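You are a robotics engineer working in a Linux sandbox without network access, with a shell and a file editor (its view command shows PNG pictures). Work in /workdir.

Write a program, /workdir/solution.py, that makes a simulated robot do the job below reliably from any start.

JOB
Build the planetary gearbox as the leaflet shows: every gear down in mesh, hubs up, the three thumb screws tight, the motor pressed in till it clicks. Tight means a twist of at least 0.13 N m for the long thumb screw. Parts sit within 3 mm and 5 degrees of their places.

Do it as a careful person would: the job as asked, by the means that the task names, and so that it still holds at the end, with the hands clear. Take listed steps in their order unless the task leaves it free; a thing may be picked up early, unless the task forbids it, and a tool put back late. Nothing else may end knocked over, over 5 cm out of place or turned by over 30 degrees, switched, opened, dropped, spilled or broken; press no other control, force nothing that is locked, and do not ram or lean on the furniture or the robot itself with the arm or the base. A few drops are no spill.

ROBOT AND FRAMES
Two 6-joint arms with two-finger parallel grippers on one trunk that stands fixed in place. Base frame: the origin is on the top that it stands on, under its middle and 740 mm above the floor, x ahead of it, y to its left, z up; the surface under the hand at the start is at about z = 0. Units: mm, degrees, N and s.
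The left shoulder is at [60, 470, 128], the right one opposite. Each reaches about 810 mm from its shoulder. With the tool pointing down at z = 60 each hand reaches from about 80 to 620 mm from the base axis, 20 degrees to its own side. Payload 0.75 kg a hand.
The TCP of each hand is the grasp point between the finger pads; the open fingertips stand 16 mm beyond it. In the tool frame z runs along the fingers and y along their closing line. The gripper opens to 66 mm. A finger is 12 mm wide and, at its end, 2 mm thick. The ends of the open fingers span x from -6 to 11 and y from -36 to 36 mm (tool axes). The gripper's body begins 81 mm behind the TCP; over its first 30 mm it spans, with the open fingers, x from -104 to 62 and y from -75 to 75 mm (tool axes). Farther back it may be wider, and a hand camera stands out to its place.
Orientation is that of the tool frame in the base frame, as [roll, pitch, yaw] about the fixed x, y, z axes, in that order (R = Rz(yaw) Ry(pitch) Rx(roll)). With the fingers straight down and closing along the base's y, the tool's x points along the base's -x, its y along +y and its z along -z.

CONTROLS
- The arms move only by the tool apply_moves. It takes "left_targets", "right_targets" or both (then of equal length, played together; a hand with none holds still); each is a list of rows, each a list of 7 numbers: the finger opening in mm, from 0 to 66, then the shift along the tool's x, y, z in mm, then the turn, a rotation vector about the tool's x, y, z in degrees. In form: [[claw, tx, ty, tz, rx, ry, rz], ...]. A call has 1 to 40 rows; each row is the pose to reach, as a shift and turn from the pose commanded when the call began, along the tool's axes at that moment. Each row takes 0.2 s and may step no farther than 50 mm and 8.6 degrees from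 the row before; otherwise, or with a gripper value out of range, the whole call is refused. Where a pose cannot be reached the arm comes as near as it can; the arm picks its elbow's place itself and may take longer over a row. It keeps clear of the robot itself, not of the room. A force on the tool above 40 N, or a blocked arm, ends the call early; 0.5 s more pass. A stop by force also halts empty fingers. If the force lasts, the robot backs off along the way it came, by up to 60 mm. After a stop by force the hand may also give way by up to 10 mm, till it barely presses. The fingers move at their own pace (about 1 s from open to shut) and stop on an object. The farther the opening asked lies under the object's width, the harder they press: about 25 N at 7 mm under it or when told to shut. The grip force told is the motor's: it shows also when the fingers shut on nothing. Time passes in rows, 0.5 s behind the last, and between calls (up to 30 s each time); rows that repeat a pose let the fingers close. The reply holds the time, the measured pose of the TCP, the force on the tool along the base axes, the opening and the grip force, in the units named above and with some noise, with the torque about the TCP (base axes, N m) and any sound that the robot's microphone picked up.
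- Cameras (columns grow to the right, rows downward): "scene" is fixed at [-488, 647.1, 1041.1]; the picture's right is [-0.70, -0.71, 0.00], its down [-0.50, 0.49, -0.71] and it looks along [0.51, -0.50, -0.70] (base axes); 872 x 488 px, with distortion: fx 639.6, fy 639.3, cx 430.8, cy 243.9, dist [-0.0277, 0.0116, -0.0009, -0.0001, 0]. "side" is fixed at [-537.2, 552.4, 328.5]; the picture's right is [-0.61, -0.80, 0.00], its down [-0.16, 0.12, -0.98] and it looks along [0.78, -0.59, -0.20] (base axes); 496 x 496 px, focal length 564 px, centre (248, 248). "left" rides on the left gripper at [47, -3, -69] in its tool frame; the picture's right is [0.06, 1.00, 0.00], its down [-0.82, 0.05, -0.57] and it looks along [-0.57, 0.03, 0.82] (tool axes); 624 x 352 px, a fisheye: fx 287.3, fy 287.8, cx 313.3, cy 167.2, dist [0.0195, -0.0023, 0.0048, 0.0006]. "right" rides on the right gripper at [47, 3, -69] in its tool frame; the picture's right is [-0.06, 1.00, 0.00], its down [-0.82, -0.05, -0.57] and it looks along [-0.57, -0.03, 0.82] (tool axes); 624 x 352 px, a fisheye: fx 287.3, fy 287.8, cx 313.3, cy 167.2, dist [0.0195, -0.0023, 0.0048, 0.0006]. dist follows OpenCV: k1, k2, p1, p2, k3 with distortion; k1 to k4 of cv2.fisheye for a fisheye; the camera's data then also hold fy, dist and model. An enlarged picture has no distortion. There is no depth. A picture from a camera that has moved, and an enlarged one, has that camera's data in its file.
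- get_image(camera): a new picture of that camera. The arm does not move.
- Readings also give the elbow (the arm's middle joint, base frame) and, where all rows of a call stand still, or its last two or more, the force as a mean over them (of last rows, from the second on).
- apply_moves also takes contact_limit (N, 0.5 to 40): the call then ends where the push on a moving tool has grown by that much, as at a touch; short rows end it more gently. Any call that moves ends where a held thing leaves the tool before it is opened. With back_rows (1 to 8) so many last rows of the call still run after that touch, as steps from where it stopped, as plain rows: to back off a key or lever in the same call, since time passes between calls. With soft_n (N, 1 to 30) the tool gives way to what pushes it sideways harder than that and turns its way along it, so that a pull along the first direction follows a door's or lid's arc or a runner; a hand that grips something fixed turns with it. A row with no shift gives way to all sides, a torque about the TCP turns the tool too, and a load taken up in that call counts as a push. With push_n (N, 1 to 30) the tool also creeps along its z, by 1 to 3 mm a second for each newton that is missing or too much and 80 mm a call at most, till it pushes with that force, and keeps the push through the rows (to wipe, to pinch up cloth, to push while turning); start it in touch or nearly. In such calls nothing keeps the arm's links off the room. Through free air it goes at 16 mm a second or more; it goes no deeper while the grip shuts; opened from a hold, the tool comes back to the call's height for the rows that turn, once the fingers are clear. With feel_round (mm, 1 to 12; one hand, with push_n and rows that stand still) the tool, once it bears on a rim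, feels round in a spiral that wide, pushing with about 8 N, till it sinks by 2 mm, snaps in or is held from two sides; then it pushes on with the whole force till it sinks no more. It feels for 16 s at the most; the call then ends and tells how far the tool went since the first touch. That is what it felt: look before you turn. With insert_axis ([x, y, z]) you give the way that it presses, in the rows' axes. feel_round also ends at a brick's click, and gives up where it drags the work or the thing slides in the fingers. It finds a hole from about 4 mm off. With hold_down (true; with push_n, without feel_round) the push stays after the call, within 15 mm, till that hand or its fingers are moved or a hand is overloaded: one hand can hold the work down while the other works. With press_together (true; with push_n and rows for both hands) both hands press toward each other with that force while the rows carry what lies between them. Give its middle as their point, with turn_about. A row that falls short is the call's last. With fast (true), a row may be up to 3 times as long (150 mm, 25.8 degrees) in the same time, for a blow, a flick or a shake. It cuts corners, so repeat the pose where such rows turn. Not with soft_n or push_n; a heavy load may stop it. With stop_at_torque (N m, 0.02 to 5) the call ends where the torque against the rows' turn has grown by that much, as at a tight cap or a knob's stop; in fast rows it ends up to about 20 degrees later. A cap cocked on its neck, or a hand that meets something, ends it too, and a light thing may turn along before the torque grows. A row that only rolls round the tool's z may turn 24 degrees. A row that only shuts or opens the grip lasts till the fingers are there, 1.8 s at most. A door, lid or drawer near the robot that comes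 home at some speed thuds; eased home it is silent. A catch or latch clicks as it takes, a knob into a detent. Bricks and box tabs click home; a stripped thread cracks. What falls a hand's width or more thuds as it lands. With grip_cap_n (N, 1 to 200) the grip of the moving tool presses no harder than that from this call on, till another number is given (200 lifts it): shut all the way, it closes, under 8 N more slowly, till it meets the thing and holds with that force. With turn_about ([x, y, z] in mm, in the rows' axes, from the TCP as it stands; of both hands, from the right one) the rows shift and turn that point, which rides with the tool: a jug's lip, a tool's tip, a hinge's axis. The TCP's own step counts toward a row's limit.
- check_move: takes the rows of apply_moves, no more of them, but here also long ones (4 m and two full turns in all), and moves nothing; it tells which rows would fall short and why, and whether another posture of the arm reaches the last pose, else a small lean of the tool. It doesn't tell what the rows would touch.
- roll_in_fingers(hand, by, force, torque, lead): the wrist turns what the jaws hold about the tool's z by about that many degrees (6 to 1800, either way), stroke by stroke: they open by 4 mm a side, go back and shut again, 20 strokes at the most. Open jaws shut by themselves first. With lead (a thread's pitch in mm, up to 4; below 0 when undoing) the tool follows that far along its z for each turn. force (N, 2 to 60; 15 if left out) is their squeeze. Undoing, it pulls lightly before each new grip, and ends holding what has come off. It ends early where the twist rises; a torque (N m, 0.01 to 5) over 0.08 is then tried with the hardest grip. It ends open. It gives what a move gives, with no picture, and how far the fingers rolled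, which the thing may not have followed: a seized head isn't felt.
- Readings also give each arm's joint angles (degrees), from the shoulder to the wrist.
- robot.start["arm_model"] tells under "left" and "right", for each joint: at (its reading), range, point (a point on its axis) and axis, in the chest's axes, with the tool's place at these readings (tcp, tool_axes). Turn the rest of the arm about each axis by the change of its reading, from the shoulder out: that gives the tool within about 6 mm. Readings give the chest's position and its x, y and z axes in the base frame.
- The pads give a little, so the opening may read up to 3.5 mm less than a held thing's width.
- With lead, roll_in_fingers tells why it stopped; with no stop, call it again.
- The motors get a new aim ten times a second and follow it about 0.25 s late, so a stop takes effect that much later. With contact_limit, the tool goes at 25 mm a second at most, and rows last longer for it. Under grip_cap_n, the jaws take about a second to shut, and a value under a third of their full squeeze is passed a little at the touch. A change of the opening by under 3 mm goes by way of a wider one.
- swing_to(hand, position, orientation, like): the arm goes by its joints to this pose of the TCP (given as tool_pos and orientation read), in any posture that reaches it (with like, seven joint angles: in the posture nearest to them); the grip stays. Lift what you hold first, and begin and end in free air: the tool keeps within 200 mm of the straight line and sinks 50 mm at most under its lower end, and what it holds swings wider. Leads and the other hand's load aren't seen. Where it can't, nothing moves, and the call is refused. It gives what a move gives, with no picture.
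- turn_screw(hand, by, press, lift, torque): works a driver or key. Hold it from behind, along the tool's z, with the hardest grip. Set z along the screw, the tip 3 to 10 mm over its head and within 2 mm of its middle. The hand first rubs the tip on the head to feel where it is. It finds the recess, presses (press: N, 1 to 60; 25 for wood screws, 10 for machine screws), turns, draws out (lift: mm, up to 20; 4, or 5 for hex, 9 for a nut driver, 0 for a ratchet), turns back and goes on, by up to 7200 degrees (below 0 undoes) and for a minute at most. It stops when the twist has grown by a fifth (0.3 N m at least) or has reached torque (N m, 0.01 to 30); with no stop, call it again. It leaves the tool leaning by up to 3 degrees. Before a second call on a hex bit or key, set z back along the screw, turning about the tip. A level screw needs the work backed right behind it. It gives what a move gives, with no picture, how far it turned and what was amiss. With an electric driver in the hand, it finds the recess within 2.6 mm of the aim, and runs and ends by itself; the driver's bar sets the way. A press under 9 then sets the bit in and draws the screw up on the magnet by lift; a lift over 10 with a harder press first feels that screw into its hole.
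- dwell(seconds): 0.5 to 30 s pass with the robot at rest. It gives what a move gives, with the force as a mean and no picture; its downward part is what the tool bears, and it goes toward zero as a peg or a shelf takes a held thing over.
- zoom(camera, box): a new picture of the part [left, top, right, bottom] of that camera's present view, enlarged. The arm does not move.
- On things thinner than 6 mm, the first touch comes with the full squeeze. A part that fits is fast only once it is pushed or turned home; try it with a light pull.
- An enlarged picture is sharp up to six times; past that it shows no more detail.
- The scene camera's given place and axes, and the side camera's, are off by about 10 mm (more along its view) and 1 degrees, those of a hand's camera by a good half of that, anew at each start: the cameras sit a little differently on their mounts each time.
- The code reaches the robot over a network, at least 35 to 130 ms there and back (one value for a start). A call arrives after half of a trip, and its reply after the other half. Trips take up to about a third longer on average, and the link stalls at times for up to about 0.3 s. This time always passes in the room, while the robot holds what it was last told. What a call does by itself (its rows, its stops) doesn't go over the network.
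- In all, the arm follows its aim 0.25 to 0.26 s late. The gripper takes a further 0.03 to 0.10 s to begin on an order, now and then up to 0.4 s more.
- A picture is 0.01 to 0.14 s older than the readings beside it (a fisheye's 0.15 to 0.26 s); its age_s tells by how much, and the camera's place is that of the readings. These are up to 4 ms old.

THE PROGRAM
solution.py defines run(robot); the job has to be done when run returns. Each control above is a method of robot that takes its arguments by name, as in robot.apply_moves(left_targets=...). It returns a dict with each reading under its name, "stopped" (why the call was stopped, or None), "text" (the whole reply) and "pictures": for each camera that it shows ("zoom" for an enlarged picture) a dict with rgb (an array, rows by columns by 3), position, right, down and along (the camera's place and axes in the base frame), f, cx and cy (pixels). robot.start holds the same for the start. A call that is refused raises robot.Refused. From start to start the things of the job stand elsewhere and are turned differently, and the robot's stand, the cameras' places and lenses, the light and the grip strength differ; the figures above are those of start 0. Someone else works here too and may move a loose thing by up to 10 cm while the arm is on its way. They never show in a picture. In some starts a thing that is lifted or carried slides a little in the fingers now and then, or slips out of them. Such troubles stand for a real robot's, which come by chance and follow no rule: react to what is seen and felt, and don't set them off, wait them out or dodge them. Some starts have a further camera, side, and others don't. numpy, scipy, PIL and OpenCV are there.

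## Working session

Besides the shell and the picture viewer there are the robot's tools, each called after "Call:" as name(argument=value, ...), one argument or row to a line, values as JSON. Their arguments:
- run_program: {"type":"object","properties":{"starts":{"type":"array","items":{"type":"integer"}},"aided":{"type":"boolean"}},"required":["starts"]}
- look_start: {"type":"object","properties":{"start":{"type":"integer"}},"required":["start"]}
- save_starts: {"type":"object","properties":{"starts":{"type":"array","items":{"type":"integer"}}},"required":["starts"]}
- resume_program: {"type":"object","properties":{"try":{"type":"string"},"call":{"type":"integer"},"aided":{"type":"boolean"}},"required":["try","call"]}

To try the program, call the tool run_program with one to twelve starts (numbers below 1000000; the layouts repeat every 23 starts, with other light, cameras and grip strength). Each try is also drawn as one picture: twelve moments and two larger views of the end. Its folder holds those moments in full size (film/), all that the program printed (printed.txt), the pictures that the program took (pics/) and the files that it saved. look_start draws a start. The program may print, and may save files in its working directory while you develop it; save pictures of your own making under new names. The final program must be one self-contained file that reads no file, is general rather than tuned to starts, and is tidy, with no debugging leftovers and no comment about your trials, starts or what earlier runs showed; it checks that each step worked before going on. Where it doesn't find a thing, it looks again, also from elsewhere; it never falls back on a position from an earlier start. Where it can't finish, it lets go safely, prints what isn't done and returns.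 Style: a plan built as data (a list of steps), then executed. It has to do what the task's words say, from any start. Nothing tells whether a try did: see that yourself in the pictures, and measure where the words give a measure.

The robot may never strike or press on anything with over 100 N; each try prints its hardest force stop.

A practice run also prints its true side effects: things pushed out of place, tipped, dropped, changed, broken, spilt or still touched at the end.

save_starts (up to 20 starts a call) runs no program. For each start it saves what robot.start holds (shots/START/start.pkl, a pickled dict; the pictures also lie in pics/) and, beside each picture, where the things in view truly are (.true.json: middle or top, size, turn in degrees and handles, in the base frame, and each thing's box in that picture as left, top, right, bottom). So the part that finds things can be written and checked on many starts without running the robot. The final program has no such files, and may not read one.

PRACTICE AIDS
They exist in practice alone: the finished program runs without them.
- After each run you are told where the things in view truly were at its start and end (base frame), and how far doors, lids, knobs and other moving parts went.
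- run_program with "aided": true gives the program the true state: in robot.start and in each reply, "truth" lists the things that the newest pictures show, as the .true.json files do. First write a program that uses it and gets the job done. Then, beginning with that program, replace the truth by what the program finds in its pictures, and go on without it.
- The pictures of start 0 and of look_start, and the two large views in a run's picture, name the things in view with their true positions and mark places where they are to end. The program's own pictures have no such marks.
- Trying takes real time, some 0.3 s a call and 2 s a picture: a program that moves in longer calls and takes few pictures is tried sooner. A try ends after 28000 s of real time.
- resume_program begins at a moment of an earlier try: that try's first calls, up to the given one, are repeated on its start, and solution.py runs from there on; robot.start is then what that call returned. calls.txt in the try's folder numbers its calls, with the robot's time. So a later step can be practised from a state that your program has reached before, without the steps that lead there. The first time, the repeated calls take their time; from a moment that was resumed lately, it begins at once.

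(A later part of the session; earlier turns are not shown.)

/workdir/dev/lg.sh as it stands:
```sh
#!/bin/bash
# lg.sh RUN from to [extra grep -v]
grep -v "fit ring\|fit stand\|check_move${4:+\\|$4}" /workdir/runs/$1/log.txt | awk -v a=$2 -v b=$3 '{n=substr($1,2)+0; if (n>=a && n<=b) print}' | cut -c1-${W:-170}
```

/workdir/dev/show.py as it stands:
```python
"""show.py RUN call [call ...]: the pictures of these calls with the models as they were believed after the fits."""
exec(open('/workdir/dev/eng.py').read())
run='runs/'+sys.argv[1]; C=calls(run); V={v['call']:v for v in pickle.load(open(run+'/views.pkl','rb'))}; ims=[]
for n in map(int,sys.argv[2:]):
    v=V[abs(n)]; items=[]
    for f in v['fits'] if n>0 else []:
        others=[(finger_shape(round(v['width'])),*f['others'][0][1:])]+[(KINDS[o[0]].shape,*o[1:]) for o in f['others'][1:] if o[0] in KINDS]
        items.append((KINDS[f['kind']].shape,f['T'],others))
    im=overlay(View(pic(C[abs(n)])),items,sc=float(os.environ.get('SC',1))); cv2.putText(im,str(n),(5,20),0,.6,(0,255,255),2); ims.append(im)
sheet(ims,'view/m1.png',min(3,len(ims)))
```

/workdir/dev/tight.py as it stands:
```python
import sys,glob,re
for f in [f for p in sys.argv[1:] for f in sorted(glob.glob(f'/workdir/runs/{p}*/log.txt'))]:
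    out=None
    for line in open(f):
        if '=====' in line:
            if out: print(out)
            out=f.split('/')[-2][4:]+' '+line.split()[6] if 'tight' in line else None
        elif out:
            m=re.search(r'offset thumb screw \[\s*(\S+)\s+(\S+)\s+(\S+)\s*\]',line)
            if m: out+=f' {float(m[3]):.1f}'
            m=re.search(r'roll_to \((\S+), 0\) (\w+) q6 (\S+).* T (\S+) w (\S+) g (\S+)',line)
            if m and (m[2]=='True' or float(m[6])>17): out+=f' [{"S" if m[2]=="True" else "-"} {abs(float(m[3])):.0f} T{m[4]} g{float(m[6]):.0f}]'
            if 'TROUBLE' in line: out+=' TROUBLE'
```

```bash
cd /workdir; for d in runs/024_start*; do echo "== $d"; grep "TROUBLE\|recover\|   \* \|sits False" $d/log.txt | grep -v "torque grew\|check_move" | cut -c1-190; done; python3 dev/tight.py 024 | cut -c1-130
```

```text
== runs/024_start20
[603 1027s]    * apply_moves {'heard': 'snap'}
== runs/024_start21
[395 655s]    * apply_moves {'stopped': 'stopped in row 9 (right hand): the held thing left the tool; the commanded pose is now the measured one', 'stopped in row 9 (right hand)': 'the held 
[395 655s]   TROUBLE in travel : the right arm did not get through: stopped in row 9 (right hand): the held thing left the tool; the commanded pose is now the measured one
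[397 658s]   recover False
[626 1126s]   TROUBLE in resight : the motor is no longer where it was
[626 1126s]   recover False
[642 1146s]   TROUBLE in resight : the motor is no longer where it was
[642 1146s]   recover False
[694 1231s]    * apply_moves {'heard': 'snap'}
== runs/024_start22
[99 172s]    * apply_moves {'left hand out of reach, approached as far as the arm can': "row 6 (row 6: the arm would meet the robot's body; short by 3.0 mm and 0.0 degrees)"}
[99 172s]   TROUBLE in arrive : the left arm did not get through: row 6 (row 6: the arm would meet the robot's body; short by 3.0 mm and 0.0 degrees)
[99 172s]   recover False
[389 626s]   TROUBLE in resight : the sun gear is no longer where it was
[389 626s]   recover False
[649 1142s]   TROUBLE in resight : the motor is no longer where it was
[649 1142s]   recover False
[669 1168s]   TROUBLE in resight : the motor is no longer where it was
[669 1168s]   recover False
[720 1251s]    * apply_moves {'heard': 'snap'}
== runs/024_start23
[125 222s]   TROUBLE in resight : the ring gear is no longer where it was
[125 222s]   recover False
[658 1196s]    * apply_moves {'heard': 'snap'}
== runs/024_start24
[602 1063s]    * apply_moves {'heard': 'snap'}
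== runs/024_start25
[102 186s]    * apply_moves {'left hand out of reach, approached as far as the arm can': "row 4 (row 4: the arm would meet the robot's body; short by 5.0 mm and 1.0 degrees)"}
[102 186s]   TROUBLE in arrive : the left arm did not get through: row 4 (row 4: the arm would meet the robot's body; short by 5.0 mm and 1.0 degrees)
[102 186s]   recover False
[665 1190s]    * apply_moves {'heard': 'snap'}
== runs/024_start26
[632 1082s]    * apply_moves {'heard': 'snap'}
== runs/024_start27
[594 1015s]    * apply_moves {'heard': 'snap'}
== runs/024_start28
[400 671s]   TROUBLE in resight : the lid is no longer where it was
[400 671s]   recover False
[656 1196s]    * apply_moves {'heard': 'snap'}
== runs/024_start29
[346 537s]   TROUBLE in resight : the sun gear is no longer where it was
[346 537s]   recover False
[610 1047s]    * apply_moves {'heard': 'snap'}
== runs/024_start30
[621 1054s]    * apply_moves {'heard': 'snap'}
== runs/024_start31
[100 186s]    * apply_moves {'left hand out of reach, approached as far as the arm can': "row 4 (row 4: the arm would meet the robot's body; short by 3.0 mm and 0.0 degrees)"}
[100 186s]   TROUBLE in arrive : the left arm did not get through: row 4 (row 4: the arm would meet the robot's body; short by 3.0 mm and 0.0 degrees)
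[100 186s]   recover False
[637 1149s]    * apply_moves {'heard': 'snap'}
start20 1 -0.9 -1.6 -2.2 -3.1 -4.0 [S 10 T-0.07 g26] [- 48 T0.14 g26] -4.8
start20 2 -0.7 -1.1 -1.7 -2.7 -3.6 [S 21 T-0.16 g26] [- 59 T0.23 g26] -4.3
start20 3 -0.7 -1.7 -2.2 -3.0 -3.9 [S 10 T-0.09 g27] [- 48 T0.19 g26] -4.6
start21 1 -0.4 -1.1 -2.0 -3.0 -3.7 [S 23 T-0.11 g29] [- 61 T0.2 g29] -4.9
start21 2 -0.5 -1.1 -1.8 -2.7 -3.7 [S 20 T-0.13 g29] [- 58 T0.14 g29] -4.5
start21 3 -0.6 -1.2 -2.1 -3.0 -3.8 [S 8 T-0.17 g29] [- 45 T0.2 g29] -4.5
start22 1 -0.3 -1.1 -1.8 -2.6 -3.5 [S 18 T-0.15 g33] [- 56 T0.12 g33] -4.3
start22 2 -0.7 -1.2 -2.2 -3.0 -3.8 [S 8 T-0.08 g33] [- 45 T0.27 g33] -4.4
start22 3 -0.3 -1.0 -1.9 -2.7 -3.5 [S 7 T-0.07 g32] [- 44 T0.27 g33] -4.3
start23 1 -0.6 -1.3 -1.9 -2.7 -3.8 [S 27 T-0.15 g27] [- 64 T0.31 g27] -4.5
start23 2 -0.6 -1.1 -1.9 -2.7 -3.6 [S 30 T-0.11 g27] [- 67 T0.26 g27] -4.3
start23 3 -0.5 -1.3 -2.0 -2.8 -3.7 [S 15 T-0.14 g27] [- 52 T0.23 g27] -4.4
start24 1 -0.5 -1.1 -1.8 -2.6 -3.6 [S 10 T-0.05 g22] [- 49 T0.14 g22] -4.6
start24 2 -0.7 -1.4 -2.0 -2.9 -3.7 [S 10 T-0.04 g22] [- 48 T0.15 g22] -4.4
start24 3 -0.5 -1.1 -1.9 -2.8 -3.9 [S 12 T-0.05 g22] [- 51 T0.17 g22] -4.5
start25 1 -0.3 -1.1 -1.9 -2.8 -3.5 [S 27 T-0.13 g33] [- 65 T0.16 g33] -4.5
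start25 2 -0.7 -1.3 -2.1 -2.9 -3.8 [S 24 T-0.13 g32] [- 61 T0.12 g32] -4.4
start25 3 -0.7 -1.2 -2.0 -2.9 -3.6 [S 21 T-0.16 g33] [- 58 T0.22 g33] -4.7
start26 1 -0.5 -1.0 -2.0 -2.8 -3.6 [S 22 T-0.1 g25] [- 60 T0.23 g25] -4.6
start26 2 -0.6 -0.9 -1.8 -2.3 -3.6 [S 8 T-0.08 g25] [- 47 T0.12 g25] -4.6
start26 3 -0.8 -1.5 -2.1 -3.1 -3.9 [S 27 T-0.11 g25] [- 65 T0.24 g26] -4.5
start27 1 -0.7 -1.3 -2.3 -3.0 -3.8 [S 16 T-0.13 g33] [- 54 T0.14 g33] -4.5
start27 2 -0.7 -1.3 -2.0 -2.9 -3.8 [S 13 T-0.07 g33] [- 51 T0.14 g33] -4.4
start27 3 -0.5 -1.4 -2.3 -3.2 -4.0 [S 11 T-0.14 g33] [- 48 T0.23 g33] -4.5
start28 1 -0.6 -1.0 -1.8 -2.6 -3.5 [S 20 T-0.08 g23] [- 58 T0.15 g24] -4.4
start28 2 -0.5 -0.9 -1.8 -2.7 -3.4 [S 20 T-0.06 g23] [- 58 T0.18 g23] -4.5
start28 3 -0.8 -1.4 -2.3 -3.0 -3.8 [S 31 T-0.09 g23] [- 68 T0.19 g23] -4.5
start29 1 -0.8 -1.1 -2.1 -3.0 -3.6 [S 19 T-0.17 g33] [- 57 T0.16 g33] -4.9
start29 2 -0.8 -1.2 -2.1 -3.0 -3.7 [S 14 T-0.09 g33] [- 52 T0.19 g33] -4.5
start29 3 -0.8 -1.4 -2.2 -3.0 -4.0 [S 12 T-0.14 g33] [- 50 T0.14 g33] -4.5
start30 1 -0.9 -1.6 -2.1 -2.7 -3.7 [S 28 T-0.11 g30] [- 66 T0.16 g30] -4.6
start30 2 -0.6 -0.8 -1.8 -2.3 -3.3 [S 21 T-0.09 g30] [- 58 T0.2 g31] -4.3
start30 3 -0.8 -1.4 -2.1 -3.2 -4.0 [S 11 T-0.09 g30] [- 49 T0.19 g30] -4.6
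start31 1 -0.7 -1.2 -2.2 -2.3 -3.4 [S 13 T-0.08 g33] [- 50 T0.24 g33] -4.4
start31 2 -0.6 -1.1 -1.9 -2.6 -3.6 [S 15 T-0.12 g33] [- 53 T0.14 g34] -4.2
start31 3 -0.8 -1.3 -2.0 -2.9 -4.0 [S 22 T-0.17 g33] [- 60 T0.12 g33] -4.7
```

```bash
cd /workdir; W=150 dev/lg.sh 024_start21 388 420 "arrive\|sink" | head -40; echo; W=150 dev/lg.sh 024_start21 618 660 "sink" | head -60; grep -A18 "survey" runs/024_start21/log.txt | grep "motor\|lid"
```

```text
[389 644s]       fit lid: 0.62 n849 paint 1.0 d [-0.11  0.4   0.09] [ 0.03 -0.02 -0.06] chi 0.4 f383 0.3s
[389 644s]   resight [ 170.86 -175.96    9.56] yaw 0.8 tilt [0.02 0.11]
[392 650s]   grip (36.7,) width 47.5 force 28.2 tips [ 169.87 -177.05   45.92] F [0.7  0.39 4.73]
[394 652s]       fit lid: 0.59 n813 paint 1.0 d [ 0.05 -1.05  0.07] [ 0.03 -0.07 -0.09] chi 1.3 f383 0.3s
[394 652s]   inspect width 47.5 tips in part [-1.09  0.   36.3 ] [ -1.4    0.18 -52.3 ] yaw 0.1 tilt [ 0.29 -0.03]
[395 655s]    * apply_moves {'stopped': 'stopped in row 9 (right hand): the held thing left the tool; the commanded pose is now the measured one', 'st
[395 655s]   TROUBLE in travel : the right arm did not get through: stopped in row 9 (right hand): the held thing left the tool; the commanded pose is
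[395 655s]   offset lid [  11.14 -151.93  -12.56] tilt 1.0 turn -1.8
[396 656s]   grip (54.7,) width 55.1 force 0.0 tips [ 166.12 -153.    105.07] F [1.87 5.   0.08]
[397 658s]   recover False
[400 663s]   travel right to [ 127.11 -153.25  195.  ] yaw 0 miss [-1.12 -0.92 -0.4 ]
[401 663s]       fit lid: 0.58 n898 paint 1.0 d [ 1.53 -0.62  0.77] [-0.01 -0.28  2.22] chi 1.0 f503 0.9s
[402 663s]       fit lid: 0.62 n900 paint 1.0 d [-0.36  0.18  0.54] [ 0.01  0.39 -0.16] chi 0.6 f886 0.4s
[405 670s]   travel right to [ 170.21 -179.82   76.3 ] yaw 2 miss [-0.26 -0.45  1.45]
[406 670s]       fit lid: 0.61 n877 paint 1.0 d [0.64 0.26 0.29] [ 0.04 -0.08 -0.09] chi 0.6 f446 0.3s
[406 670s]   resight [ 170.75 -179.6     9.52] yaw 2.0 tilt [0.02 0.04]
[409 675s]       fit lid: 0.62 n852 paint 1.0 d [0.24 0.04 0.06] [ 0.05  0.01 -0.04] chi 0.3 f383 0.3s
[409 675s]   resight [ 170.98 -179.57    9.56] yaw 1.9 tilt [0.06 0.05]
[411 679s]   grip (36.7,) width 47.5 force 28.9 tips [ 171.44 -179.38   46.63] F [0.3  0.1  4.78]
[413 681s]       fit lid: 0.62 n802 paint 1.0 d [-0.36  0.15  0.03] [-0.01  0.06 -0.01] chi 0.4 f383 0.3s
[413 681s]   inspect width 47.5 tips in part [ 0.75  0.06 37.05] [ -3.38  -0.12 -53.05] yaw 0.1 tilt [-0.09  0.19]
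[414 687s]   travel right to [149.54  -2.01 131.93] yaw 3 miss [ 0.57 -0.21 -2.27]
[415 687s]       fit lid: 0.59 n799 paint 1.0 d [ 0.07 -0.02  0.03] [-0.06 -0.08 -0.07] chi 0.2 f383 0.1s
[415 687s]   inspect width 47.5 tips in part [ 0.74  0.04 37.03] [ -3.31  -0.14 -53.03] yaw 0.0 tilt [-0.15  0.11]
[416 687s]       fit green carrier: 0.00 n0 paint 1.0 d [0. 0. 0.] [0. 0. 0.] chi 0.0 f580 0.0s
[418 692s]   offset lid [-0.04  0.19  6.11] tilt 0.1 turn 0.1
[419 693s]   offset lid [-0.05  0.87 -0.39] tilt 0.1 turn 0.2
[420 693s]       fit lid: 0.61 n802 paint 1.0 d [-0.01 -0.03 -0.  ] [-0.06  0.03 -0.02] chi 0.1 f383 0.1s
[420 693s]   inspect width 47.5 tips in part [ 0.72  0.03 37.03] [ -3.32  -0.17 -53.03] yaw -0.0 tilt [-0.21  0.15]

[619 1119s]   roll_to (0, 23.3) False q6 -0.1 axis [128.95 -45.3  152.09] F [ 0.3 -1.1 -2.7] T 0.04 w 23.2 g 0.1
[619 1119s] ===== 20 the motor into the lid real 2841
[624 1126s]   travel right to [ 281.99 -149.78  110.8 ] yaw -8 miss [ 0.05 -0.47  1.27]
[625 1126s]       fit motor: 0.25 n369 paint 1.0 d [ 3.88 -4.37  1.63] [-2.27 -0.08  0.73] chi 6.5 f921 0.1s
[626 1126s]       fit motor: 0.33 n369 paint 1.0 d [ 6.66 -5.19 -3.71] [-1.98 -0.45  0.79] chi 4.3 f921 0.3s
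[626 1126s]   TROUBLE in resight : the motor is no longer where it was
[626 1126s]   recover False
[627 1131s]   travel right to [ 241.99 -149.78  195.  ] yaw 0 miss [-0.01 -0.67 -0.91]
[628 1131s]       fit motor: 0.32 n381 paint 1.0 d [ 0.2   3.34 11.66] [-0.5   0.17 -1.25] chi 2.3 f503 0.3s
[629 1131s]       fit motor: 0.32 n381 paint 1.0 d [-0.37  0.83  1.35] [0.86 0.25 0.14] chi 1.3 f1505 0.2s
[629 1131s]       fit motor: 0.31 n453 paint 1.0 d [-5.89 -0.95 13.28] [  0.47   0.54 -12.93] chi 2.9 f503 0.3s
[630 1131s]       fit motor: 0.32 n453 paint 1.0 d [ 0.13  0.38 -0.24] [ 0.89 -0.15  0.19] chi 1.3 f1476 0.2s
[630 1131s]       fit motor: 0.19 n423 paint 1.0 d [  9.86   1.21 -11.45] [-0.51  0.41 -2.48] chi 2.4 f503 0.2s
[631 1135s]   travel right to [ 170. -150.  195.] yaw 0 miss [-0.16 -0.83  1.09]
[632 1135s]       fit motor: 0.40 n419 paint 1.0 d [ 0.49  9.9  14.67] [ 0.9   0.19 -1.5 ] chi 3.2 f503 0.3s
[633 1135s]       fit motor: 0.42 n465 paint 1.0 d [-0.15 -0.75 -0.22] [-0.69  0.41 -0.3 ] chi 1.2 f1449 0.2s
[636 1140s]   travel right to [ 281.77 -149.88  111.05] yaw -8 miss [ 0.19 -0.33  0.41]
[637 1140s]       fit motor: 0.23 n379 paint 1.0 d [-0.17 -4.64  1.04] [-2.33 -0.04  0.56] chi 5.7 f914 0.1s
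[638 1140s]       fit motor: 0.35 n334 paint 1.0 d [15.91 -5.27 -4.01] [-2.04 -0.19  0.54] chi 4.9 f915 0.3s
[638 1140s]   resight [ 288.94 -135.59   45.33] yaw 82.8 tilt [-1.77  0.47]
[639 1144s]   arrive   miss [-0.15  2.    0.87] turn [ 0.3  -0.3   0.24] F [-0.29  0.36  3.4 ]
[640 1146s]   arrive   miss [-0.08  0.4   0.5 ] turn [0.25 0.02 0.04] F [-0.57  0.27  2.95]
[641 1146s]       fit motor: 0.13 n369 paint 1.0 d [ 1.89 -0.68 -0.08] [-0.17 -0.01  1.12] chi 1.9 f800 0.1s
[642 1146s]       fit motor: 0.26 n341 paint 1.0 d [-9.78 -6.25 -0.56] [ 0.43 -0.2   1.08] chi 1.9 f800 0.3s
[642 1146s]   TROUBLE in resight : the motor is no longer where it was
[642 1146s]   recover False
[643 1151s]   travel right to [ 241.77 -149.88  195.  ] yaw 0 miss [-1.   -1.18 -1.7 ]
[644 1151s]       fit motor: 0.34 n381 paint 1.0 d [-2.69  8.77 19.5 ] [-0.84 -0.19  0.36] chi 4.3 f503 0.3s
[645 1151s]       fit motor: 0.32 n381 paint 1.0 d [ 0.12 -0.18  0.55] [-0.57  0.2  -0.27] chi 0.9 f1437 0.2s
[645 1151s]       fit motor: 0.33 n461 paint 1.0 d [-6.69 -1.12 19.52] [  1.02  -0.9  -11.63] chi 4.1 f503 0.3s
[646 1151s]       fit motor: 0.32 n459 paint 1.0 d [0.31 0.27 0.38] [ 0.38 -0.64  0.19] chi 1.1 f1431 0.2s
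[646 1151s]       fit motor: 0.21 n453 paint 1.0 d [ 2.64  1.13 -3.75] [-0.54 -0.09 47.41] chi 1.2 f503 0.3s
[647 1156s]   travel right to [ 170. -150.  195.] yaw 0 miss [ 0.09 -1.06 -1.42]
[648 1156s]       fit motor: 0.35 n390 paint 1.0 d [ 1.13 12.31 18.08] [-0.32  0.56 -0.66] chi 3.7 f503 0.3s
[649 1156s]       fit motor: 0.39 n465 paint 1.0 d [-0.44 -1.08 -0.77] [-1.04  0.63 -0.85] chi 1.7 f1400 0.2s
[649 1156s]       fit motor: 0.28 n349 paint 1.0 d [ -1.96  -7.83 -13.17] [-0.05  0.03 -0.78] chi 2.9 f503 0.3s
[650 1156s]       fit motor: 0.31 n421 paint 1.0 d [ -1.18 -12.13 -18.78] [ 0.54  1.09 -0.9 ] chi 4.2 f1620 0.2s
[650 1156s]       fit motor: 0.24 n435 paint 1.0 d [  6.7    1.37 -11.23] [ 0.32  0.2  -5.5 ] chi 2.2 f503 0.3s
[651 1162s]   travel right to [ 270. -230.  195.] yaw 0 miss [ 0.34 -2.17 -1.72]
[652 1162s]       fit motor: 0.22 n374 paint 1.0 d [  4.56   2.36 -14.02] [-0.2  -0.53 -5.42] chi 3.3 f503 0.3s
[652 1162s]       fit motor: 0.31 n304 paint 1.0 d [1.22 3.56 1.75] [ -0.54  -1.89 -12.4 ] chi 3.5 f503 0.2s
[653 1162s]       fit motor: 0.30 n297 paint 1.0 d [0.19 0.59 0.66] [-0.05 -0.42  0.29] chi 0.7 f1365 0.2s
[653 1162s]       fit motor: 0.18 n329 paint 1.0 d [ 8.91  3.43 -4.36] [ -0.26   0.37 -35.12] chi 3.3 f503 0.3s
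[654 1167s]   travel right to [270. -60. 195.] yaw 0 miss [-0.21 -2.06 -1.36]
[655 1167s]       fit motor: 0.32 n410 paint 1.0 d [-1.93 -1.88 -2.02] [-2.77  0.47 -0.16] chi 4.2 f503 0.3s
[656 1167s]       fit motor: 0.32 n411 paint 1.0 d [ 0.11 -0.9  -0.87] [-0.8  -0.01  0.21] chi 1.2 f1557 0.2s
[656 1167s]       fit motor: 0.19 n465 paint 1.0 d [ 3.53 -1.11 -2.3 ] [0.22 0.09 0.2 ] chi 1.1 f503 0.3s
[656 1167s]       fit motor: 0.32 n299 paint 1.0 d [ -6.53 -19.31 -19.05] [ 0.55  2.04 -1.9 ] chi 4.8 f503 0.2s
[657 1167s]       fit motor: 0.27 n364 paint 1.0 d [-1.17 -0.4   0.22] [-0.22  1.92 -1.37] chi 2.7 f1587 0.2s
[658 1173s]   travel right to [ 110. -100.  195.] yaw 0 miss [ 0.28 -1.52  0.11]
[659 1173s]       fit motor: 0.23 n390 paint 1.0 d [1.8  0.91 1.56] [ 0.48 -0.02 -2.75] chi 1.4 f503 0.3s
[659 1173s]       fit motor: 0.21 n429 paint 1.0 d [ 6.13 -0.19  5.48] [-0.02  0.06  0.99] chi 3.5 f503 0.3s
[659 1173s]       fit motor: 0.27 n393 paint 1.0 d [-1.43  2.57  8.31] [ 1.19 -0.12  0.  ] chi 2.9 f503 0.3s
[660 1173s]       fit motor: 0.25 n387 paint 1.0 d [4.97 5.3  7.04] [ 2.08  0.39 -0.01] chi 3.9 f1473 0.2s
```

```bash
cd /workdir; for a in "22 385 402 sun" "23 121 135 ring" "28 396 420 lid" "29 342 356 sun"; do set -- $a; echo "=== $1"; grep -A18 " survey" runs/024_start$1/log.txt | grep "^      $4"; grep -v check_move runs/024_start$1/log.txt | awk -v a=$2 -v b=$3 '{n=substr($1,2)+0; if (n>=a && n<=b) print}' | cut -c1-140 | head -22; done
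```

```text
=== 22
[387 626s]   travel left to [ 91.13 139.23  61.78] yaw -0 miss [ 1.1  -0.46  2.06]
[388 626s]       fit sun gear: 0.01 n570 paint 0.0 d [2.18 2.31 0.74] [ 0.34 -0.03  0.37] chi 2.3 f1571 0.2s
[389 626s]       fit sun gear: 0.02 n431 paint 0.0 d [ 16.44 -10.22   0.18] [ 0.11  0.18 -4.83] chi 2.7 f1566 0.2s
[389 626s]   TROUBLE in resight : the sun gear is no longer where it was
[389 626s]   recover False
[390 632s]   travel left to [ 70.   139.23 195.  ] yaw 0 miss [ 1.61  1.57 -0.86]
[391 632s]       fit sun gear: 0.37 n598 paint 1.0 d [ 1.15  0.36 -2.1 ] [ -0.51   0.21 -18.06] chi 0.9 f503 0.3s
[392 632s]       fit sun gear: 0.50 n599 paint 1.0 d [-0.59 -0.47  2.78] [ 0.28  0.01 -0.12] chi 0.6 f1639 0.3s
[395 638s]   travel left to [128.86 174.3   60.93] yaw -18 miss [ 0.67 -1.24  0.42]
[396 638s]       fit sun gear: 0.49 n571 paint 1.0 d [ 0.82 -0.32  0.42] [ 0.26 -0.02  0.08] chi 0.9 f1538 0.2s
[396 638s]   resight [129.47 173.77   8.99] yaw -18.1 tilt [-0.15  0.12]
[397 641s]   arrive   miss [ 0.02 -2.18  0.86] turn [-0.29 -0.25 -0.15] F [ 0.09 -1.15  2.19]
[398 643s]   arrive   miss [-0.18  0.08  0.85] turn [0.11 0.05 0.13] F [-0.16 -0.42  2.1 ]
[399 643s]       fit sun gear: 0.45 n571 paint 1.0 d [-0.24  0.01  0.15] [ 0.08  0.09 -0.01] chi 0.4 f1311 0.2s
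[399 643s]   resight [129.29 173.82   9.09] yaw -18.1 tilt [-0.1   0.17]
[400 646s]   arrive   miss [ 0.31 -0.23  0.36] turn [-0.15 -0.25  0.05] F [-0.15 -1.37  2.47]
[401 647s]   grip (3,) width 13.7 force 32.5 tips [130.58 173.83  29.5 ] F [-0.23 -0.4   6.  ]
=== 23
[123 222s]   travel left to [247.08 201.38  60.38] yaw -31 miss [1.27 0.28 0.09]
[124 222s]       fit ring gear: 0.03 n489 paint 0.3 d [2.29 2.04 0.03] [ 0.17 -0.25 -0.48] chi 2.0 f473 0.2s
[125 222s]       fit ring gear: 0.19 n417 paint 0.3 d [-6.14 16.45 -0.35] [  0.22  -0.08 -19.23] chi 2.6 f472 0.4s
[125 222s]   TROUBLE in resight : the ring gear is no longer where it was
[125 222s]   recover False
[126 228s]   travel left to [187.58 168.42 195.  ] yaw 0 miss [ 0.2   1.58 -1.33]
[127 228s]       fit ring gear: 0.65 n557 paint 1.0 d [-0.04  0.27  2.41] [ 0.11  0.06 -1.81] chi 0.5 f503 0.5s
[128 228s]       fit ring gear: 0.73 n556 paint 1.0 d [0.02 0.17 0.28] [ 0.07 -0.03 -0.04] chi 0.2 f946 0.3s
[131 234s]   travel left to [229.84 227.02  60.68] yaw -32 miss [1.09 1.33 1.34]
[132 234s]       fit ring gear: 0.72 n491 paint 1.0 d [ 0.32  0.23 -0.92] [-0.05 -0.1   0.12] chi 0.9 f481 0.2s
[132 234s]   resight [209.94 194.67   9.98] yaw -1.7 tilt [ 0.11 -0.07]
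[133 237s]   arrive   miss [ 0.01 -0.34  1.6 ] turn [ 0.02 -0.33  0.  ] F [-0.17 -0.45  2.32]
[134 240s]   arrive   miss [1.14 0.75 0.72] turn [-0.03  0.04 -0.09] F [ 0.23 -0.38  2.49]
[135 242s]   arrive   miss [-0.08 -0.86 -0.57] turn [-0.08 -0.02 -0.08] F [ 0.58 -0.85  1.86]
=== 28
[398 671s]   travel right to [ 175.31 -169.67   76.71] yaw -0 miss [-1.48  0.74 -2.17]
[399 671s]       fit lid: 0.05 n905 paint 1.0 d [-1.57 -0.23 -0.52] [ 0.1   0.35 -1.01] chi 1.5 f507 0.3s
[400 671s]       fit lid: 0.10 n896 paint 1.0 d [13.73  1.86 -0.25] [ 0.12 -0.13  5.03] chi 2.0 f507 0.5s
[400 671s]   TROUBLE in resight : the lid is no longer where it was
[400 671s]   recover False
[401 676s]   travel right to [ 135.31 -169.67  195.  ] yaw 0 miss [-0.4   0.22 -0.94]
[402 676s]       fit lid: 0.59 n805 paint 1.0 d [-0.42  1.63  0.69] [ 0.07 -0.26 -1.56] chi 0.9 f503 0.8s
[403 676s]       fit lid: 0.68 n805 paint 1.0 d [-0.48 -0.02  0.84] [0.09 0.64 0.03] chi 0.9 f833 0.3s
[406 683s]   travel right to [ 127.24 -152.15   76.51] yaw -2 miss [-0.29  0.95  1.37]
[407 683s]       fit lid: 0.61 n905 paint 1.0 d [ 0.53 -0.34  0.56] [-0.24 -0.24 -0.08] chi 0.9 f517 0.3s
[407 683s]   resight [ 127.6  -152.37    9.97] yaw -1.6 tilt [-0.04  0.17]
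[408 686s]   arrive   miss [-0.06  0.98  0.89] turn [0.13 0.11 0.26] F [0.  0.2 2.1]
[409 686s]       fit lid: 0.61 n883 paint 1.0 d [-0.06 -0.04 -0.1 ] [-0.03 -0.05 -0.  ] chi 0.2 f438 0.3s
[409 686s]   resight [ 127.52 -152.4     9.91] yaw -1.6 tilt [-0.07  0.13]
[410 689s]   arrive   miss [0.84 0.53 0.65] turn [ 0.34  0.21 -0.12] F [0.62 0.32 2.58]
[411 691s]   arrive   miss [-0.2   0.3   0.65] turn [ 0.22 -0.19  0.18] F [0.38 0.44 2.04]
[412 692s]   grip (36.7,) width 47.6 force 23.0 tips [ 127.28 -152.47   46.17] F [ 0.14 -1.78  2.49]
[414 694s]       fit lid: 0.60 n839 paint 1.0 d [ 0.2  -0.08 -0.27] [ 0.08 -0.01  0.06] chi 0.5 f446 0.3s
[414 694s]   inspect width 47.6 tips in part [-0.47  0.01 36.47] [ -2.16  -0.02 -52.47] yaw -0.1 tilt [-0.02  0.2 ]
[415 699s]   travel right to [144.63   1.12 131.34] yaw 8 miss [-0.68  0.08 -1.87]
[416 699s]       fit lid: 0.62 n839 paint 1.0 d [-0.06 -0.05 -0.06] [-0.1   0.06 -0.02] chi 0.2 f447 0.1s
[416 699s]   inspect width 47.6 tips in part [-0.45 -0.   36.51] [ -2.22  -0.07 -52.52] yaw -0.1 tilt [-0.12  0.26]
=== 29
[344 537s]   travel left to [140.17 140.26  61.51] yaw -0 miss [ 0.17  0.07 -0.21]
[345 537s]       fit sun gear: 0.01 n582 paint 0.0 d [ 0.9  -0.98 -0.05] [-0.02 -0.16  0.44] chi 1.0 f1632 0.2s
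[346 537s]       fit sun gear: 0.01 n476 paint 0.0 d [15.08 -0.11  0.31] [ 0.06  0.03 -0.47] chi 2.1 f1634 0.4s
[346 537s]   TROUBLE in resight : the sun gear is no longer where it was
[346 537s]   recover False
[347 543s]   travel left to [100.17 140.26 195.  ] yaw 0 miss [-0.1   0.23 -2.09]
[348 543s]       fit sun gear: 0.35 n598 paint 1.0 d [ 0.27  0.09 -2.09] [-0.49  0.17 -0.06] chi 0.9 f503 0.3s
[349 543s]       fit sun gear: 0.49 n597 paint 1.0 d [-0.88 -0.71  3.79] [ 0.38 -0.01 -0.57] chi 0.9 f1641 0.3s
[352 548s]   travel left to [153.43 195.54  61.92] yaw -1 miss [ 0.76 -0.29  0.21]
[353 548s]       fit sun gear: 0.58 n580 paint 1.0 d [ 0.11 -0.69  0.65] [0.21 0.   0.06] chi 0.8 f1632 0.2s
[353 548s]   resight [153.53 194.94  10.16] yaw -0.6 tilt [-0.04  0.16]
[354 551s]   arrive   miss [-0.11 -0.24  0.11] turn [-0.14 -0.18 -0.22] F [-0.11 -0.43  2.37]
[355 551s]       fit sun gear: 0.57 n581 paint 1.0 d [ 0.07 -0.06 -0.1 ] [0.07 0.07 0.04] chi 0.3 f1462 0.2s
[355 551s]   resight [153.59 194.87  10.1 ] yaw -0.5 tilt [-0.   0.2]
[356 554s]   arrive   miss [ 1.04 -0.03  0.21] turn [0.03 0.21 0.11] F [ 0.   -0.86  2.39]
```

```bash
cd /workdir; grep -A19 " survey" runs/024_start21/log.txt | grep "^      motor"; W=150 dev/lg.sh 024_start21 661 701 "sink" | head -40; SC=1 python3 dev/show.py 024_start21 -625 625 -628 -633 633 -641
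```

```text
[661 1180s]   travel right to [ 190. -310.  195.] yaw 0 miss [-0.28 -0.08 -0.11]
[662 1180s]       fit motor: 0.65 n366 paint 1.0 d [-0.08  0.06 -4.82] [ 0.1  -0.2   0.82] chi 1.0 f503 0.4s
[663 1180s]       fit motor: 0.73 n394 paint 1.0 d [-0.08  0.29  0.33] [0.26 0.27 0.05] chi 0.5 f1594 0.2s
[666 1185s]   travel right to [ 197.65 -287.95   92.1 ] yaw 1 miss [-0.42 -0.96  1.09]
[667 1185s]       fit motor: 0.65 n381 paint 1.0 d [ 0.16 -0.68  4.04] [-0.21 -0.14 -0.12] chi 4.4 f922 0.1s
[667 1185s]   resight [ 197.71 -288.37   33.72] yaw 0.7 tilt [ 0.21 -0.02]
[668 1188s]   arrive   miss [-0.33 -1.25 -0.29] turn [-0.    0.03  0.11] F [0.24 0.   2.2 ]
[669 1191s]   arrive   miss [ 0.28 -1.03 -0.06] turn [-0.    0.23 -0.19] F [0.28 0.14 2.12]
[670 1191s]       fit motor: 0.65 n381 paint 1.0 d [-0.06 -0.04  0.71] [-0.04 -0.03 -0.  ] chi 1.2 f791 0.1s
[670 1191s]   resight [ 197.72 -288.38   34.18] yaw 0.7 tilt [ 0.18 -0.04]
[671 1193s]   arrive   miss [0.64 0.27 0.26] turn [-0.19 -0.29 -0.22] F [ 0.18 -0.07  2.4 ]
[672 1194s]   grip (30,) width 41.6 force 28.5 tips [ 198.14 -288.69   61.1 ] F [0.63 0.47 4.24]
[674 1197s]       fit motor: 0.62 n346 paint 1.0 d [-0.02 -0.31 -0.13] [-0.12 -0.08 -0.03] chi 0.4 f796 0.1s
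[674 1197s]   inspect width 41.6 tips in part [ 0.5   0.03 27.02] [ -3.02   0.18 -43.02] yaw -0.1 tilt [0.45 0.05]
[675 1203s]   travel right to [149.93  -1.05 166.46] yaw 4 miss [-1.65 -0.18 -3.12]
[676 1203s]       fit motor: 0.27 n345 paint 1.0 d [ 0.82  0.14 -0.11] [ 0.16 -1.45 -0.01] chi 2.0 f797 0.0s
[677 1203s]       fit motor: 0.60 n348 paint 1.0 d [-0.23 -0.19 -4.31] [-0.29  0.44 -0.02] chi 1.7 f797 0.6s
[677 1203s]   inspect width 41.6 tips in part [ 0.5   0.07 31.29] [ -3.27   0.02 -47.29] yaw -0.1 tilt [0.16 0.49]
[678 1203s]       fit lid: 0.65 n267 paint 1.0 d [-1.29 -0.68  0.21] [-0.11  0.26  1.18] chi 3.4 f569 0.1s
[679 1207s]   arrive   miss [ 0.27 -0.76 -4.06] turn [-0.71  0.2   0.19] F [ 1.86  8.72 -1.17]
[680 1209s]   arrive   miss [ 0.45 -0.98  1.1 ] turn [0.1  0.06 0.05] F [ 2.04  8.96 -1.  ]
[681 1211s]   arrive   miss [ 0.26  0.01 -0.29] turn [ 0.1  -0.03  0.18] F [ 1.81  8.84 -1.  ]
[681 1211s]   offset motor [ 0.3   0.05 16.71] tilt 0.1 turn 0.2
[682 1213s]   offset motor [-0.05  0.55 10.1 ] tilt 0.3 turn -0.3
[683 1214s]   offset motor [-0.2   0.32  8.58] tilt 0.4 turn -0.3
[684 1216s]   offset motor [-0.17 -0.11  1.12] tilt 0.8 turn -0.2
[685 1216s]       fit motor: 0.60 n285 paint 1.0 d [-0.02 -0.02 -0.04] [-0.01  0.07  0.01] chi 0.1 f824 0.0s
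[685 1216s]   inspect width 41.6 tips in part [ 0.49  0.06 31.31] [ -3.29   0.02 -47.3 ] yaw -0.1 tilt [0.15 0.54]
[686 1216s]       fit lid: 0.64 n291 paint 1.0 d [-0.36 -0.18 -0.16] [-0.03  0.05  0.31] chi 1.1 f506 0.1s
[686 1216s]   offset motor [0.01 0.24 1.41] tilt 0.8 turn -0.5
[687 1218s]   grip (48,) width 47.5 force 0.0 tips [149.57  -1.23 148.09] F [1.33 6.13 1.9 ]
[689 1221s]       fit motor: 0.66 n319 paint 1.0 d [ 0.01 -0.1   0.08] [-0.68  0.36  0.32] chi 0.8 f882 0.3s
[689 1221s]   offset motor [0.03 0.2  1.47] tilt 0.1 turn -0.2
[689 1221s]   sits True
[690 1221s]       fit lid: 0.64 n308 paint 1.0 d [-0.04  0.05 -0.34] [0.04 0.17 0.2 ] chi 1.2 f603 0.1s
[690 1221s] ===== 21 the motor pressed home real 3058
[691 1223s]   travel right to [149.28  -1.27 177.46] yaw 4 miss [-1.43 -0.06  1.1 ]
[692 1225s]   arrive   miss [-0.05 -0.14  2.76] turn [ 0.59 -0.13 -0.13] F [1.54 8.65 1.57]
[693 1227s]   arrive   miss [-0.8   0.21  1.45] turn [ 0.08  0.04 -0.12] F [1.73 8.17 1.33]
[694 1231s]    * apply_moves {'heard': 'snap'}
```

View /workdir/view/m1.png

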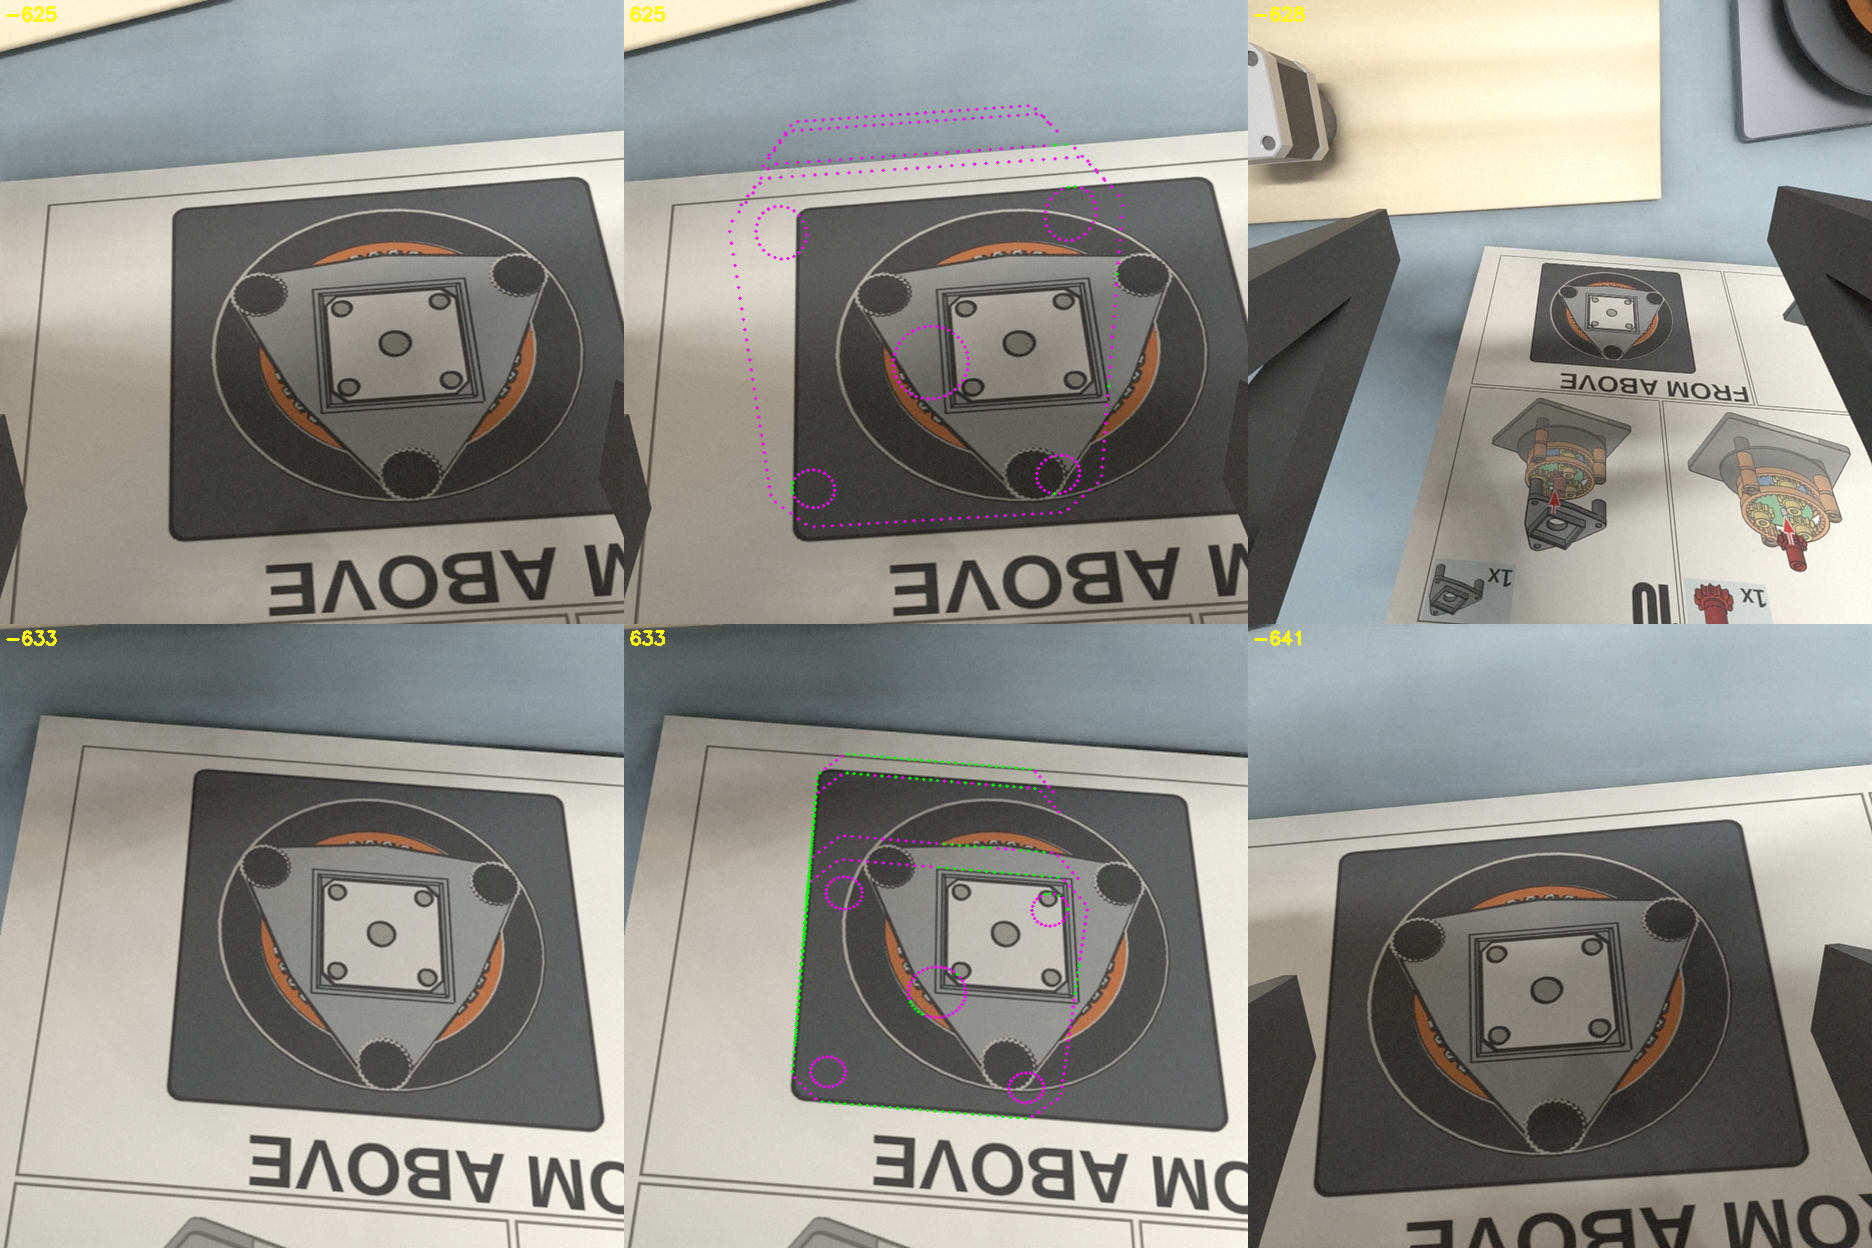

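```bash
cd /workdir; cat dev/stats.py; python3 dev/stats.py 023 024 | cut -c1-150; for s in 22 25 31; do W=160 dev/lg.sh 024_start$s 88 103 "fit " | tail -12; echo; done
```

```text
"""stats.py RUNPREFIX...: first-fit scores by the step that made them"""
import sys,glob,re,collections,numpy as np
S=collections.defaultdict(list); T=collections.defaultdict(list)
for f in [f for p in sys.argv[1:] for f in sorted(glob.glob(f'/workdir/runs/{p}*/log.txt'))]:
    pend=[]; run=f.split('/')[-2]
    for line in open(f):
        m=re.match(r'\[(\d+) (\d+)s\]\s+(\S+) ?(.*)',line)
        if not m: continue
        n,t,w,rest=m.groups()
        if w=='fit':
            name,sc=re.match(r'(.*?): (\S+)',rest).groups(); pend.append((name,float(sc),run,int(n)))
        elif w in('resight','inspect','see_screw','sits') and pend:
            S[(pend[-1][0],w)].append(pend[-1][1:]); pend=[]
        elif w not in ('offset',):
            for p in pend: S[(p[0],'other')].append(p[1:])
            pend=[]
for k in sorted(S):
    v=sorted(S[k]); print(f'{k[0]:14s}{k[1]:10s} n{len(v):4d} med {v[len(v)//2][0]:.2f} low', ' '.join(f"{s:.2f}@{r.split('start')[1]}:{n}" for s,r,n in v[:5]))
bearing       inspect    n  72 med 0.69 low 0.55@22:75 0.60@22:77 0.61@10:79 0.61@17:85 0.61@18:79
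bearing       other      n  52 med 0.48 low 0.16@31:25 0.17@13:24 0.17@23:25 0.19@14:24 0.40@28:34
bearing       resight    n  48 med 0.69 low 0.53@22:71 0.56@22:68 0.60@10:70 0.61@10:74 0.62@21:68
bearing       sits       n  24 med 0.69 low 0.64@21:89 0.65@10:93 0.65@17:89 0.65@22:88 0.66@15:92
blue carrier  inspect    n  70 med 0.63 low 0.52@21:106 0.52@21:113 0.55@22:123 0.56@10:118 0.56@21:104
blue carrier  other      n 411 med 0.57 low 0.00@19:321 0.25@23:27 0.26@13:195 0.26@13:214 0.26@13:234
blue carrier  resight    n  66 med 0.65 low 0.34@13:188 0.34@13:210 0.35@13:165 0.35@13:167 0.35@13:228
blue carrier  sits       n  23 med 0.67 low 0.58@21:117 0.59@22:137 0.61@10:122 0.61@17:117 0.62@29:115
fingers       other      n  96 med 0.88 low 0.78@17:5 0.78@22:5 0.79@20:10 0.80@10:3 0.80@18:5
green carrier inspect    n  69 med 0.61 low 0.47@22:257 0.48@22:263 0.49@21:242 0.50@21:237 0.51@10:245
green carrier other      n 468 med 0.55 low 0.00@10:418 0.00@10:427 0.00@11:389 0.00@11:394 0.00@12:393
green carrier resight    n  46 med 0.66 low 0.58@22:249 0.60@22:247 0.61@21:229 0.63@10:237 0.63@10:239
green carrier sits       n  23 med 0.64 low 0.55@21:246 0.56@22:267 0.58@10:256 0.58@18:269 0.59@30:240
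lid           inspect    n  71 med 0.58 low 0.47@20:369 0.48@20:371 0.49@24:375 0.50@24:373 0.50@24:379
lid           other      n 607 med 0.55 low 0.05@28:399 0.08@23:34 0.09@15:35 0.09@9:34 0.09@26:34
lid           resight    n  52 med 0.60 low 0.50@20:365 0.51@20:363 0.51@24:365 0.51@24:367 0.53@29:380
lid           sits       n  23 med 0.61 low 0.51@20:380 0.54@24:383 0.56@8:436 0.56@29:396 0.57@11:397
motor         inspect    n  66 med 0.62 low 0.51@29:593 0.53@20:587 0.54@8:675 0.54@20:585 0.54@29:591
motor         other      n 443 med 0.25 low 0.10@26:28 0.10@29:26 0.11@12:36 0.11@9:32 0.11@20:27
motor         resight    n  47 med 0.62 low 0.35@21:638 0.35@22:645 0.35@22:666 0.49@15:587 0.52@20:577
motor         sits       n  22 med 0.67 low 0.41@9:652 0.57@20:599 0.59@29:606 0.63@25:659 0.64@8:685
planet gear   inspect    n 416 med 0.50 low 0.33@20:174 0.33@24:267 0.33@24:317 0.34@20:277 0.34@20:322
planet gear   other      n 310 med 0.51 low 0.07@8:58 0.07@27:51 0.08@27:51 0.09@13:60 0.09@14:51
planet gear   resight    n 276 med 0.50 low 0.35@20:168 0.38@20:144 0.39@20:142 0.39@20:194 0.39@20:196
planet gear   sits       n 138 med 0.55 low 0.42@20:334 0.43@20:310 0.45@24:305 0.46@24:281 0.46@29:289
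ring gear     inspect    n 138 med 0.72 low 0.62@21:260 0.63@21:267 0.65@22:282 0.65@22:289 0.66@10:271
ring gear     other      n1914 med 0.68 low 0.00@10:431 0.00@10:449 0.00@10:449 0.00@10:464 0.00@10:464
ring gear     resight    n  92 med 0.72 low 0.64@21:122 0.65@21:251 0.65@21:253 0.65@22:142 0.65@22:145
ring gear     sits       n  46 med 0.74 low 0.64@21:271 0.67@10:279 0.68@21:141 0.68@22:293 0.69@22:160
stand         other      n1482 med 0.71 low 0.00@10:464 0.00@10:468 0.00@11:423 0.00@12:428 0.00@12:432
sun gear      inspect    n  69 med 0.53 low 0.43@18:397 0.43@22:403 0.43@22:412 0.44@10:368 0.45@30:360
sun gear      other      n  64 med 0.47 low 0.01@22:388 0.01@29:345 0.01@29:346 0.02@22:389 0.35@12:24
sun gear      resight    n  46 med 0.58 low 0.45@22:399 0.49@22:396 0.51@10:362 0.51@10:364 0.52@24:341
sun gear      sits       n  23 med 0.56 low 0.44@22:416 0.49@21:381 0.50@10:383 0.51@30:364 0.53@17:357
thumb screw   inspect    n 207 med 0.56 low 0.33@31:455 0.35@11:411 0.36@29:438 0.37@27:462 0.38@12:493
thumb screw   other      n 443 med 0.19 low 0.07@14:54 0.07@15:29 0.08@11:498 0.08@11:539 0.08@23:56
thumb screw   resight    n 138 med 0.48 low 0.37@20:387 0.38@24:445 0.38@29:404 0.39@20:415 0.39@29:460
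thumb screw   see_screw  n 465 med 0.54 low 0.38@30:506 0.41@30:509 0.42@18:575 0.43@20:558 0.43@20:561
thumb screw   sits       n  69 med 0.41 low 0.32@11:485 0.33@10:467 0.34@20:408 0.34@20:436 0.34@25:454
[88 158s]   offset bearing [ 0.18 -0.43 -0.08] tilt 0.1 turn 0.3
[88 158s]   sits True
[89 158s] ===== 2 the blue carrier into the bearing real 295
[94 165s]   travel left to [ 49.23 328.36  79.19] yaw -60 miss [ 0.92 -1.25 -0.46]
[95 165s]   resight [ 49.68 328.93   8.72] yaw -0.1 tilt [ 0.01 -0.05]
[96 168s]   arrive   miss [-0.7  -1.07  0.56] turn [-0.15 -0.1   0.12] F [-0.64 -0.31  2.47]
[97 170s]   arrive   miss [-0.38 -0.68  0.35] turn [-0.17 -0.11 -0.08] F [-0.5  -0.32  2.4 ]
[98 170s]   resight [ 49.81 328.86   8.88] yaw -0.0 tilt [ 0.01 -0.06]
[99 172s]    * apply_moves {'left hand out of reach, approached as far as the arm can': "row 6 (row 6: the arm would meet the robot's body; short by 3.0 mm and 
[99 172s]   TROUBLE in arrive : the left arm did not get through: row 6 (row 6: the arm would meet the robot's body; short by 3.0 mm and 0.0 degrees)
[99 172s]   recover False

[91 171s]   offset bearing [ 0.32 -0.3   1.15] tilt 0.3 turn -0.2
[92 173s]   grip (34,) width 34.5 force 0.0 tips [230.47  -5.91  40.69] F [0.08 0.93 0.65]
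[94 175s]   offset bearing [ 0.13 -0.04  0.27] tilt 0.1 turn -0.2
[94 175s]   sits True
[95 175s] ===== 2 the blue carrier into the bearing real 333
[98 182s]   travel left to [ 98.08 332.16  78.72] yaw -46 miss [-0.77 -2.    2.14]
[99 182s]   resight [ 98.5  331.18   9.25] yaw -0.5 tilt [0.01 0.09]
[100 185s]   arrive   miss [ 0.01 -0.53  1.31] turn [-0.26 -0.25  0.21] F [ 0.1  -0.14  2.33]
[101 185s]   resight [ 98.35 331.29   9.17] yaw -0.5 tilt [-0.    0.03]
[102 186s]    * apply_moves {'left hand out of reach, approached as far as the arm can': "row 4 (row 4: the arm would meet the robot's body; short by 5.0 mm and
[102 186s]   TROUBLE in arrive : the left arm did not get through: row 4 (row 4: the arm would meet the robot's body; short by 5.0 mm and 1.0 degrees)
[102 186s]   recover False

[89 170s]   offset bearing [ 0.17 -0.14  0.06] tilt 0.1 turn -0.0
[90 172s]   grip (34,) width 34.4 force 0.0 tips [170.31  -5.83  41.2 ] F [-0.72  2.97 -0.62]
[92 174s]   offset bearing [0.37 0.   0.3 ] tilt 0.1 turn -0.0
[92 174s]   sits True
[93 174s] ===== 2 the blue carrier into the bearing real 333
[96 181s]   travel left to [ 94.43 329.56  80.14] yaw -45 miss [ 0.48 -1.15 -0.28]
[97 181s]   resight [ 94.65 329.47   9.81] yaw 0.2 tilt [-0.01 -0.06]
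[98 184s]   arrive   miss [-0.54 -0.61 -0.  ] turn [-0.03  0.2   0.14] F [-0.42 -0.44  2.86]
[99 184s]   resight [ 94.5  329.39   9.82] yaw 0.2 tilt [-0.01 -0.06]
[100 186s]    * apply_moves {'left hand out of reach, approached as far as the arm can': "row 4 (row 4: the arm would meet the robot's body; short by 3.0 mm and
[100 186s]   TROUBLE in arrive : the left arm did not get through: row 4 (row 4: the arm would meet the robot's body; short by 3.0 mm and 0.0 degrees)
[100 186s]   recover False
```

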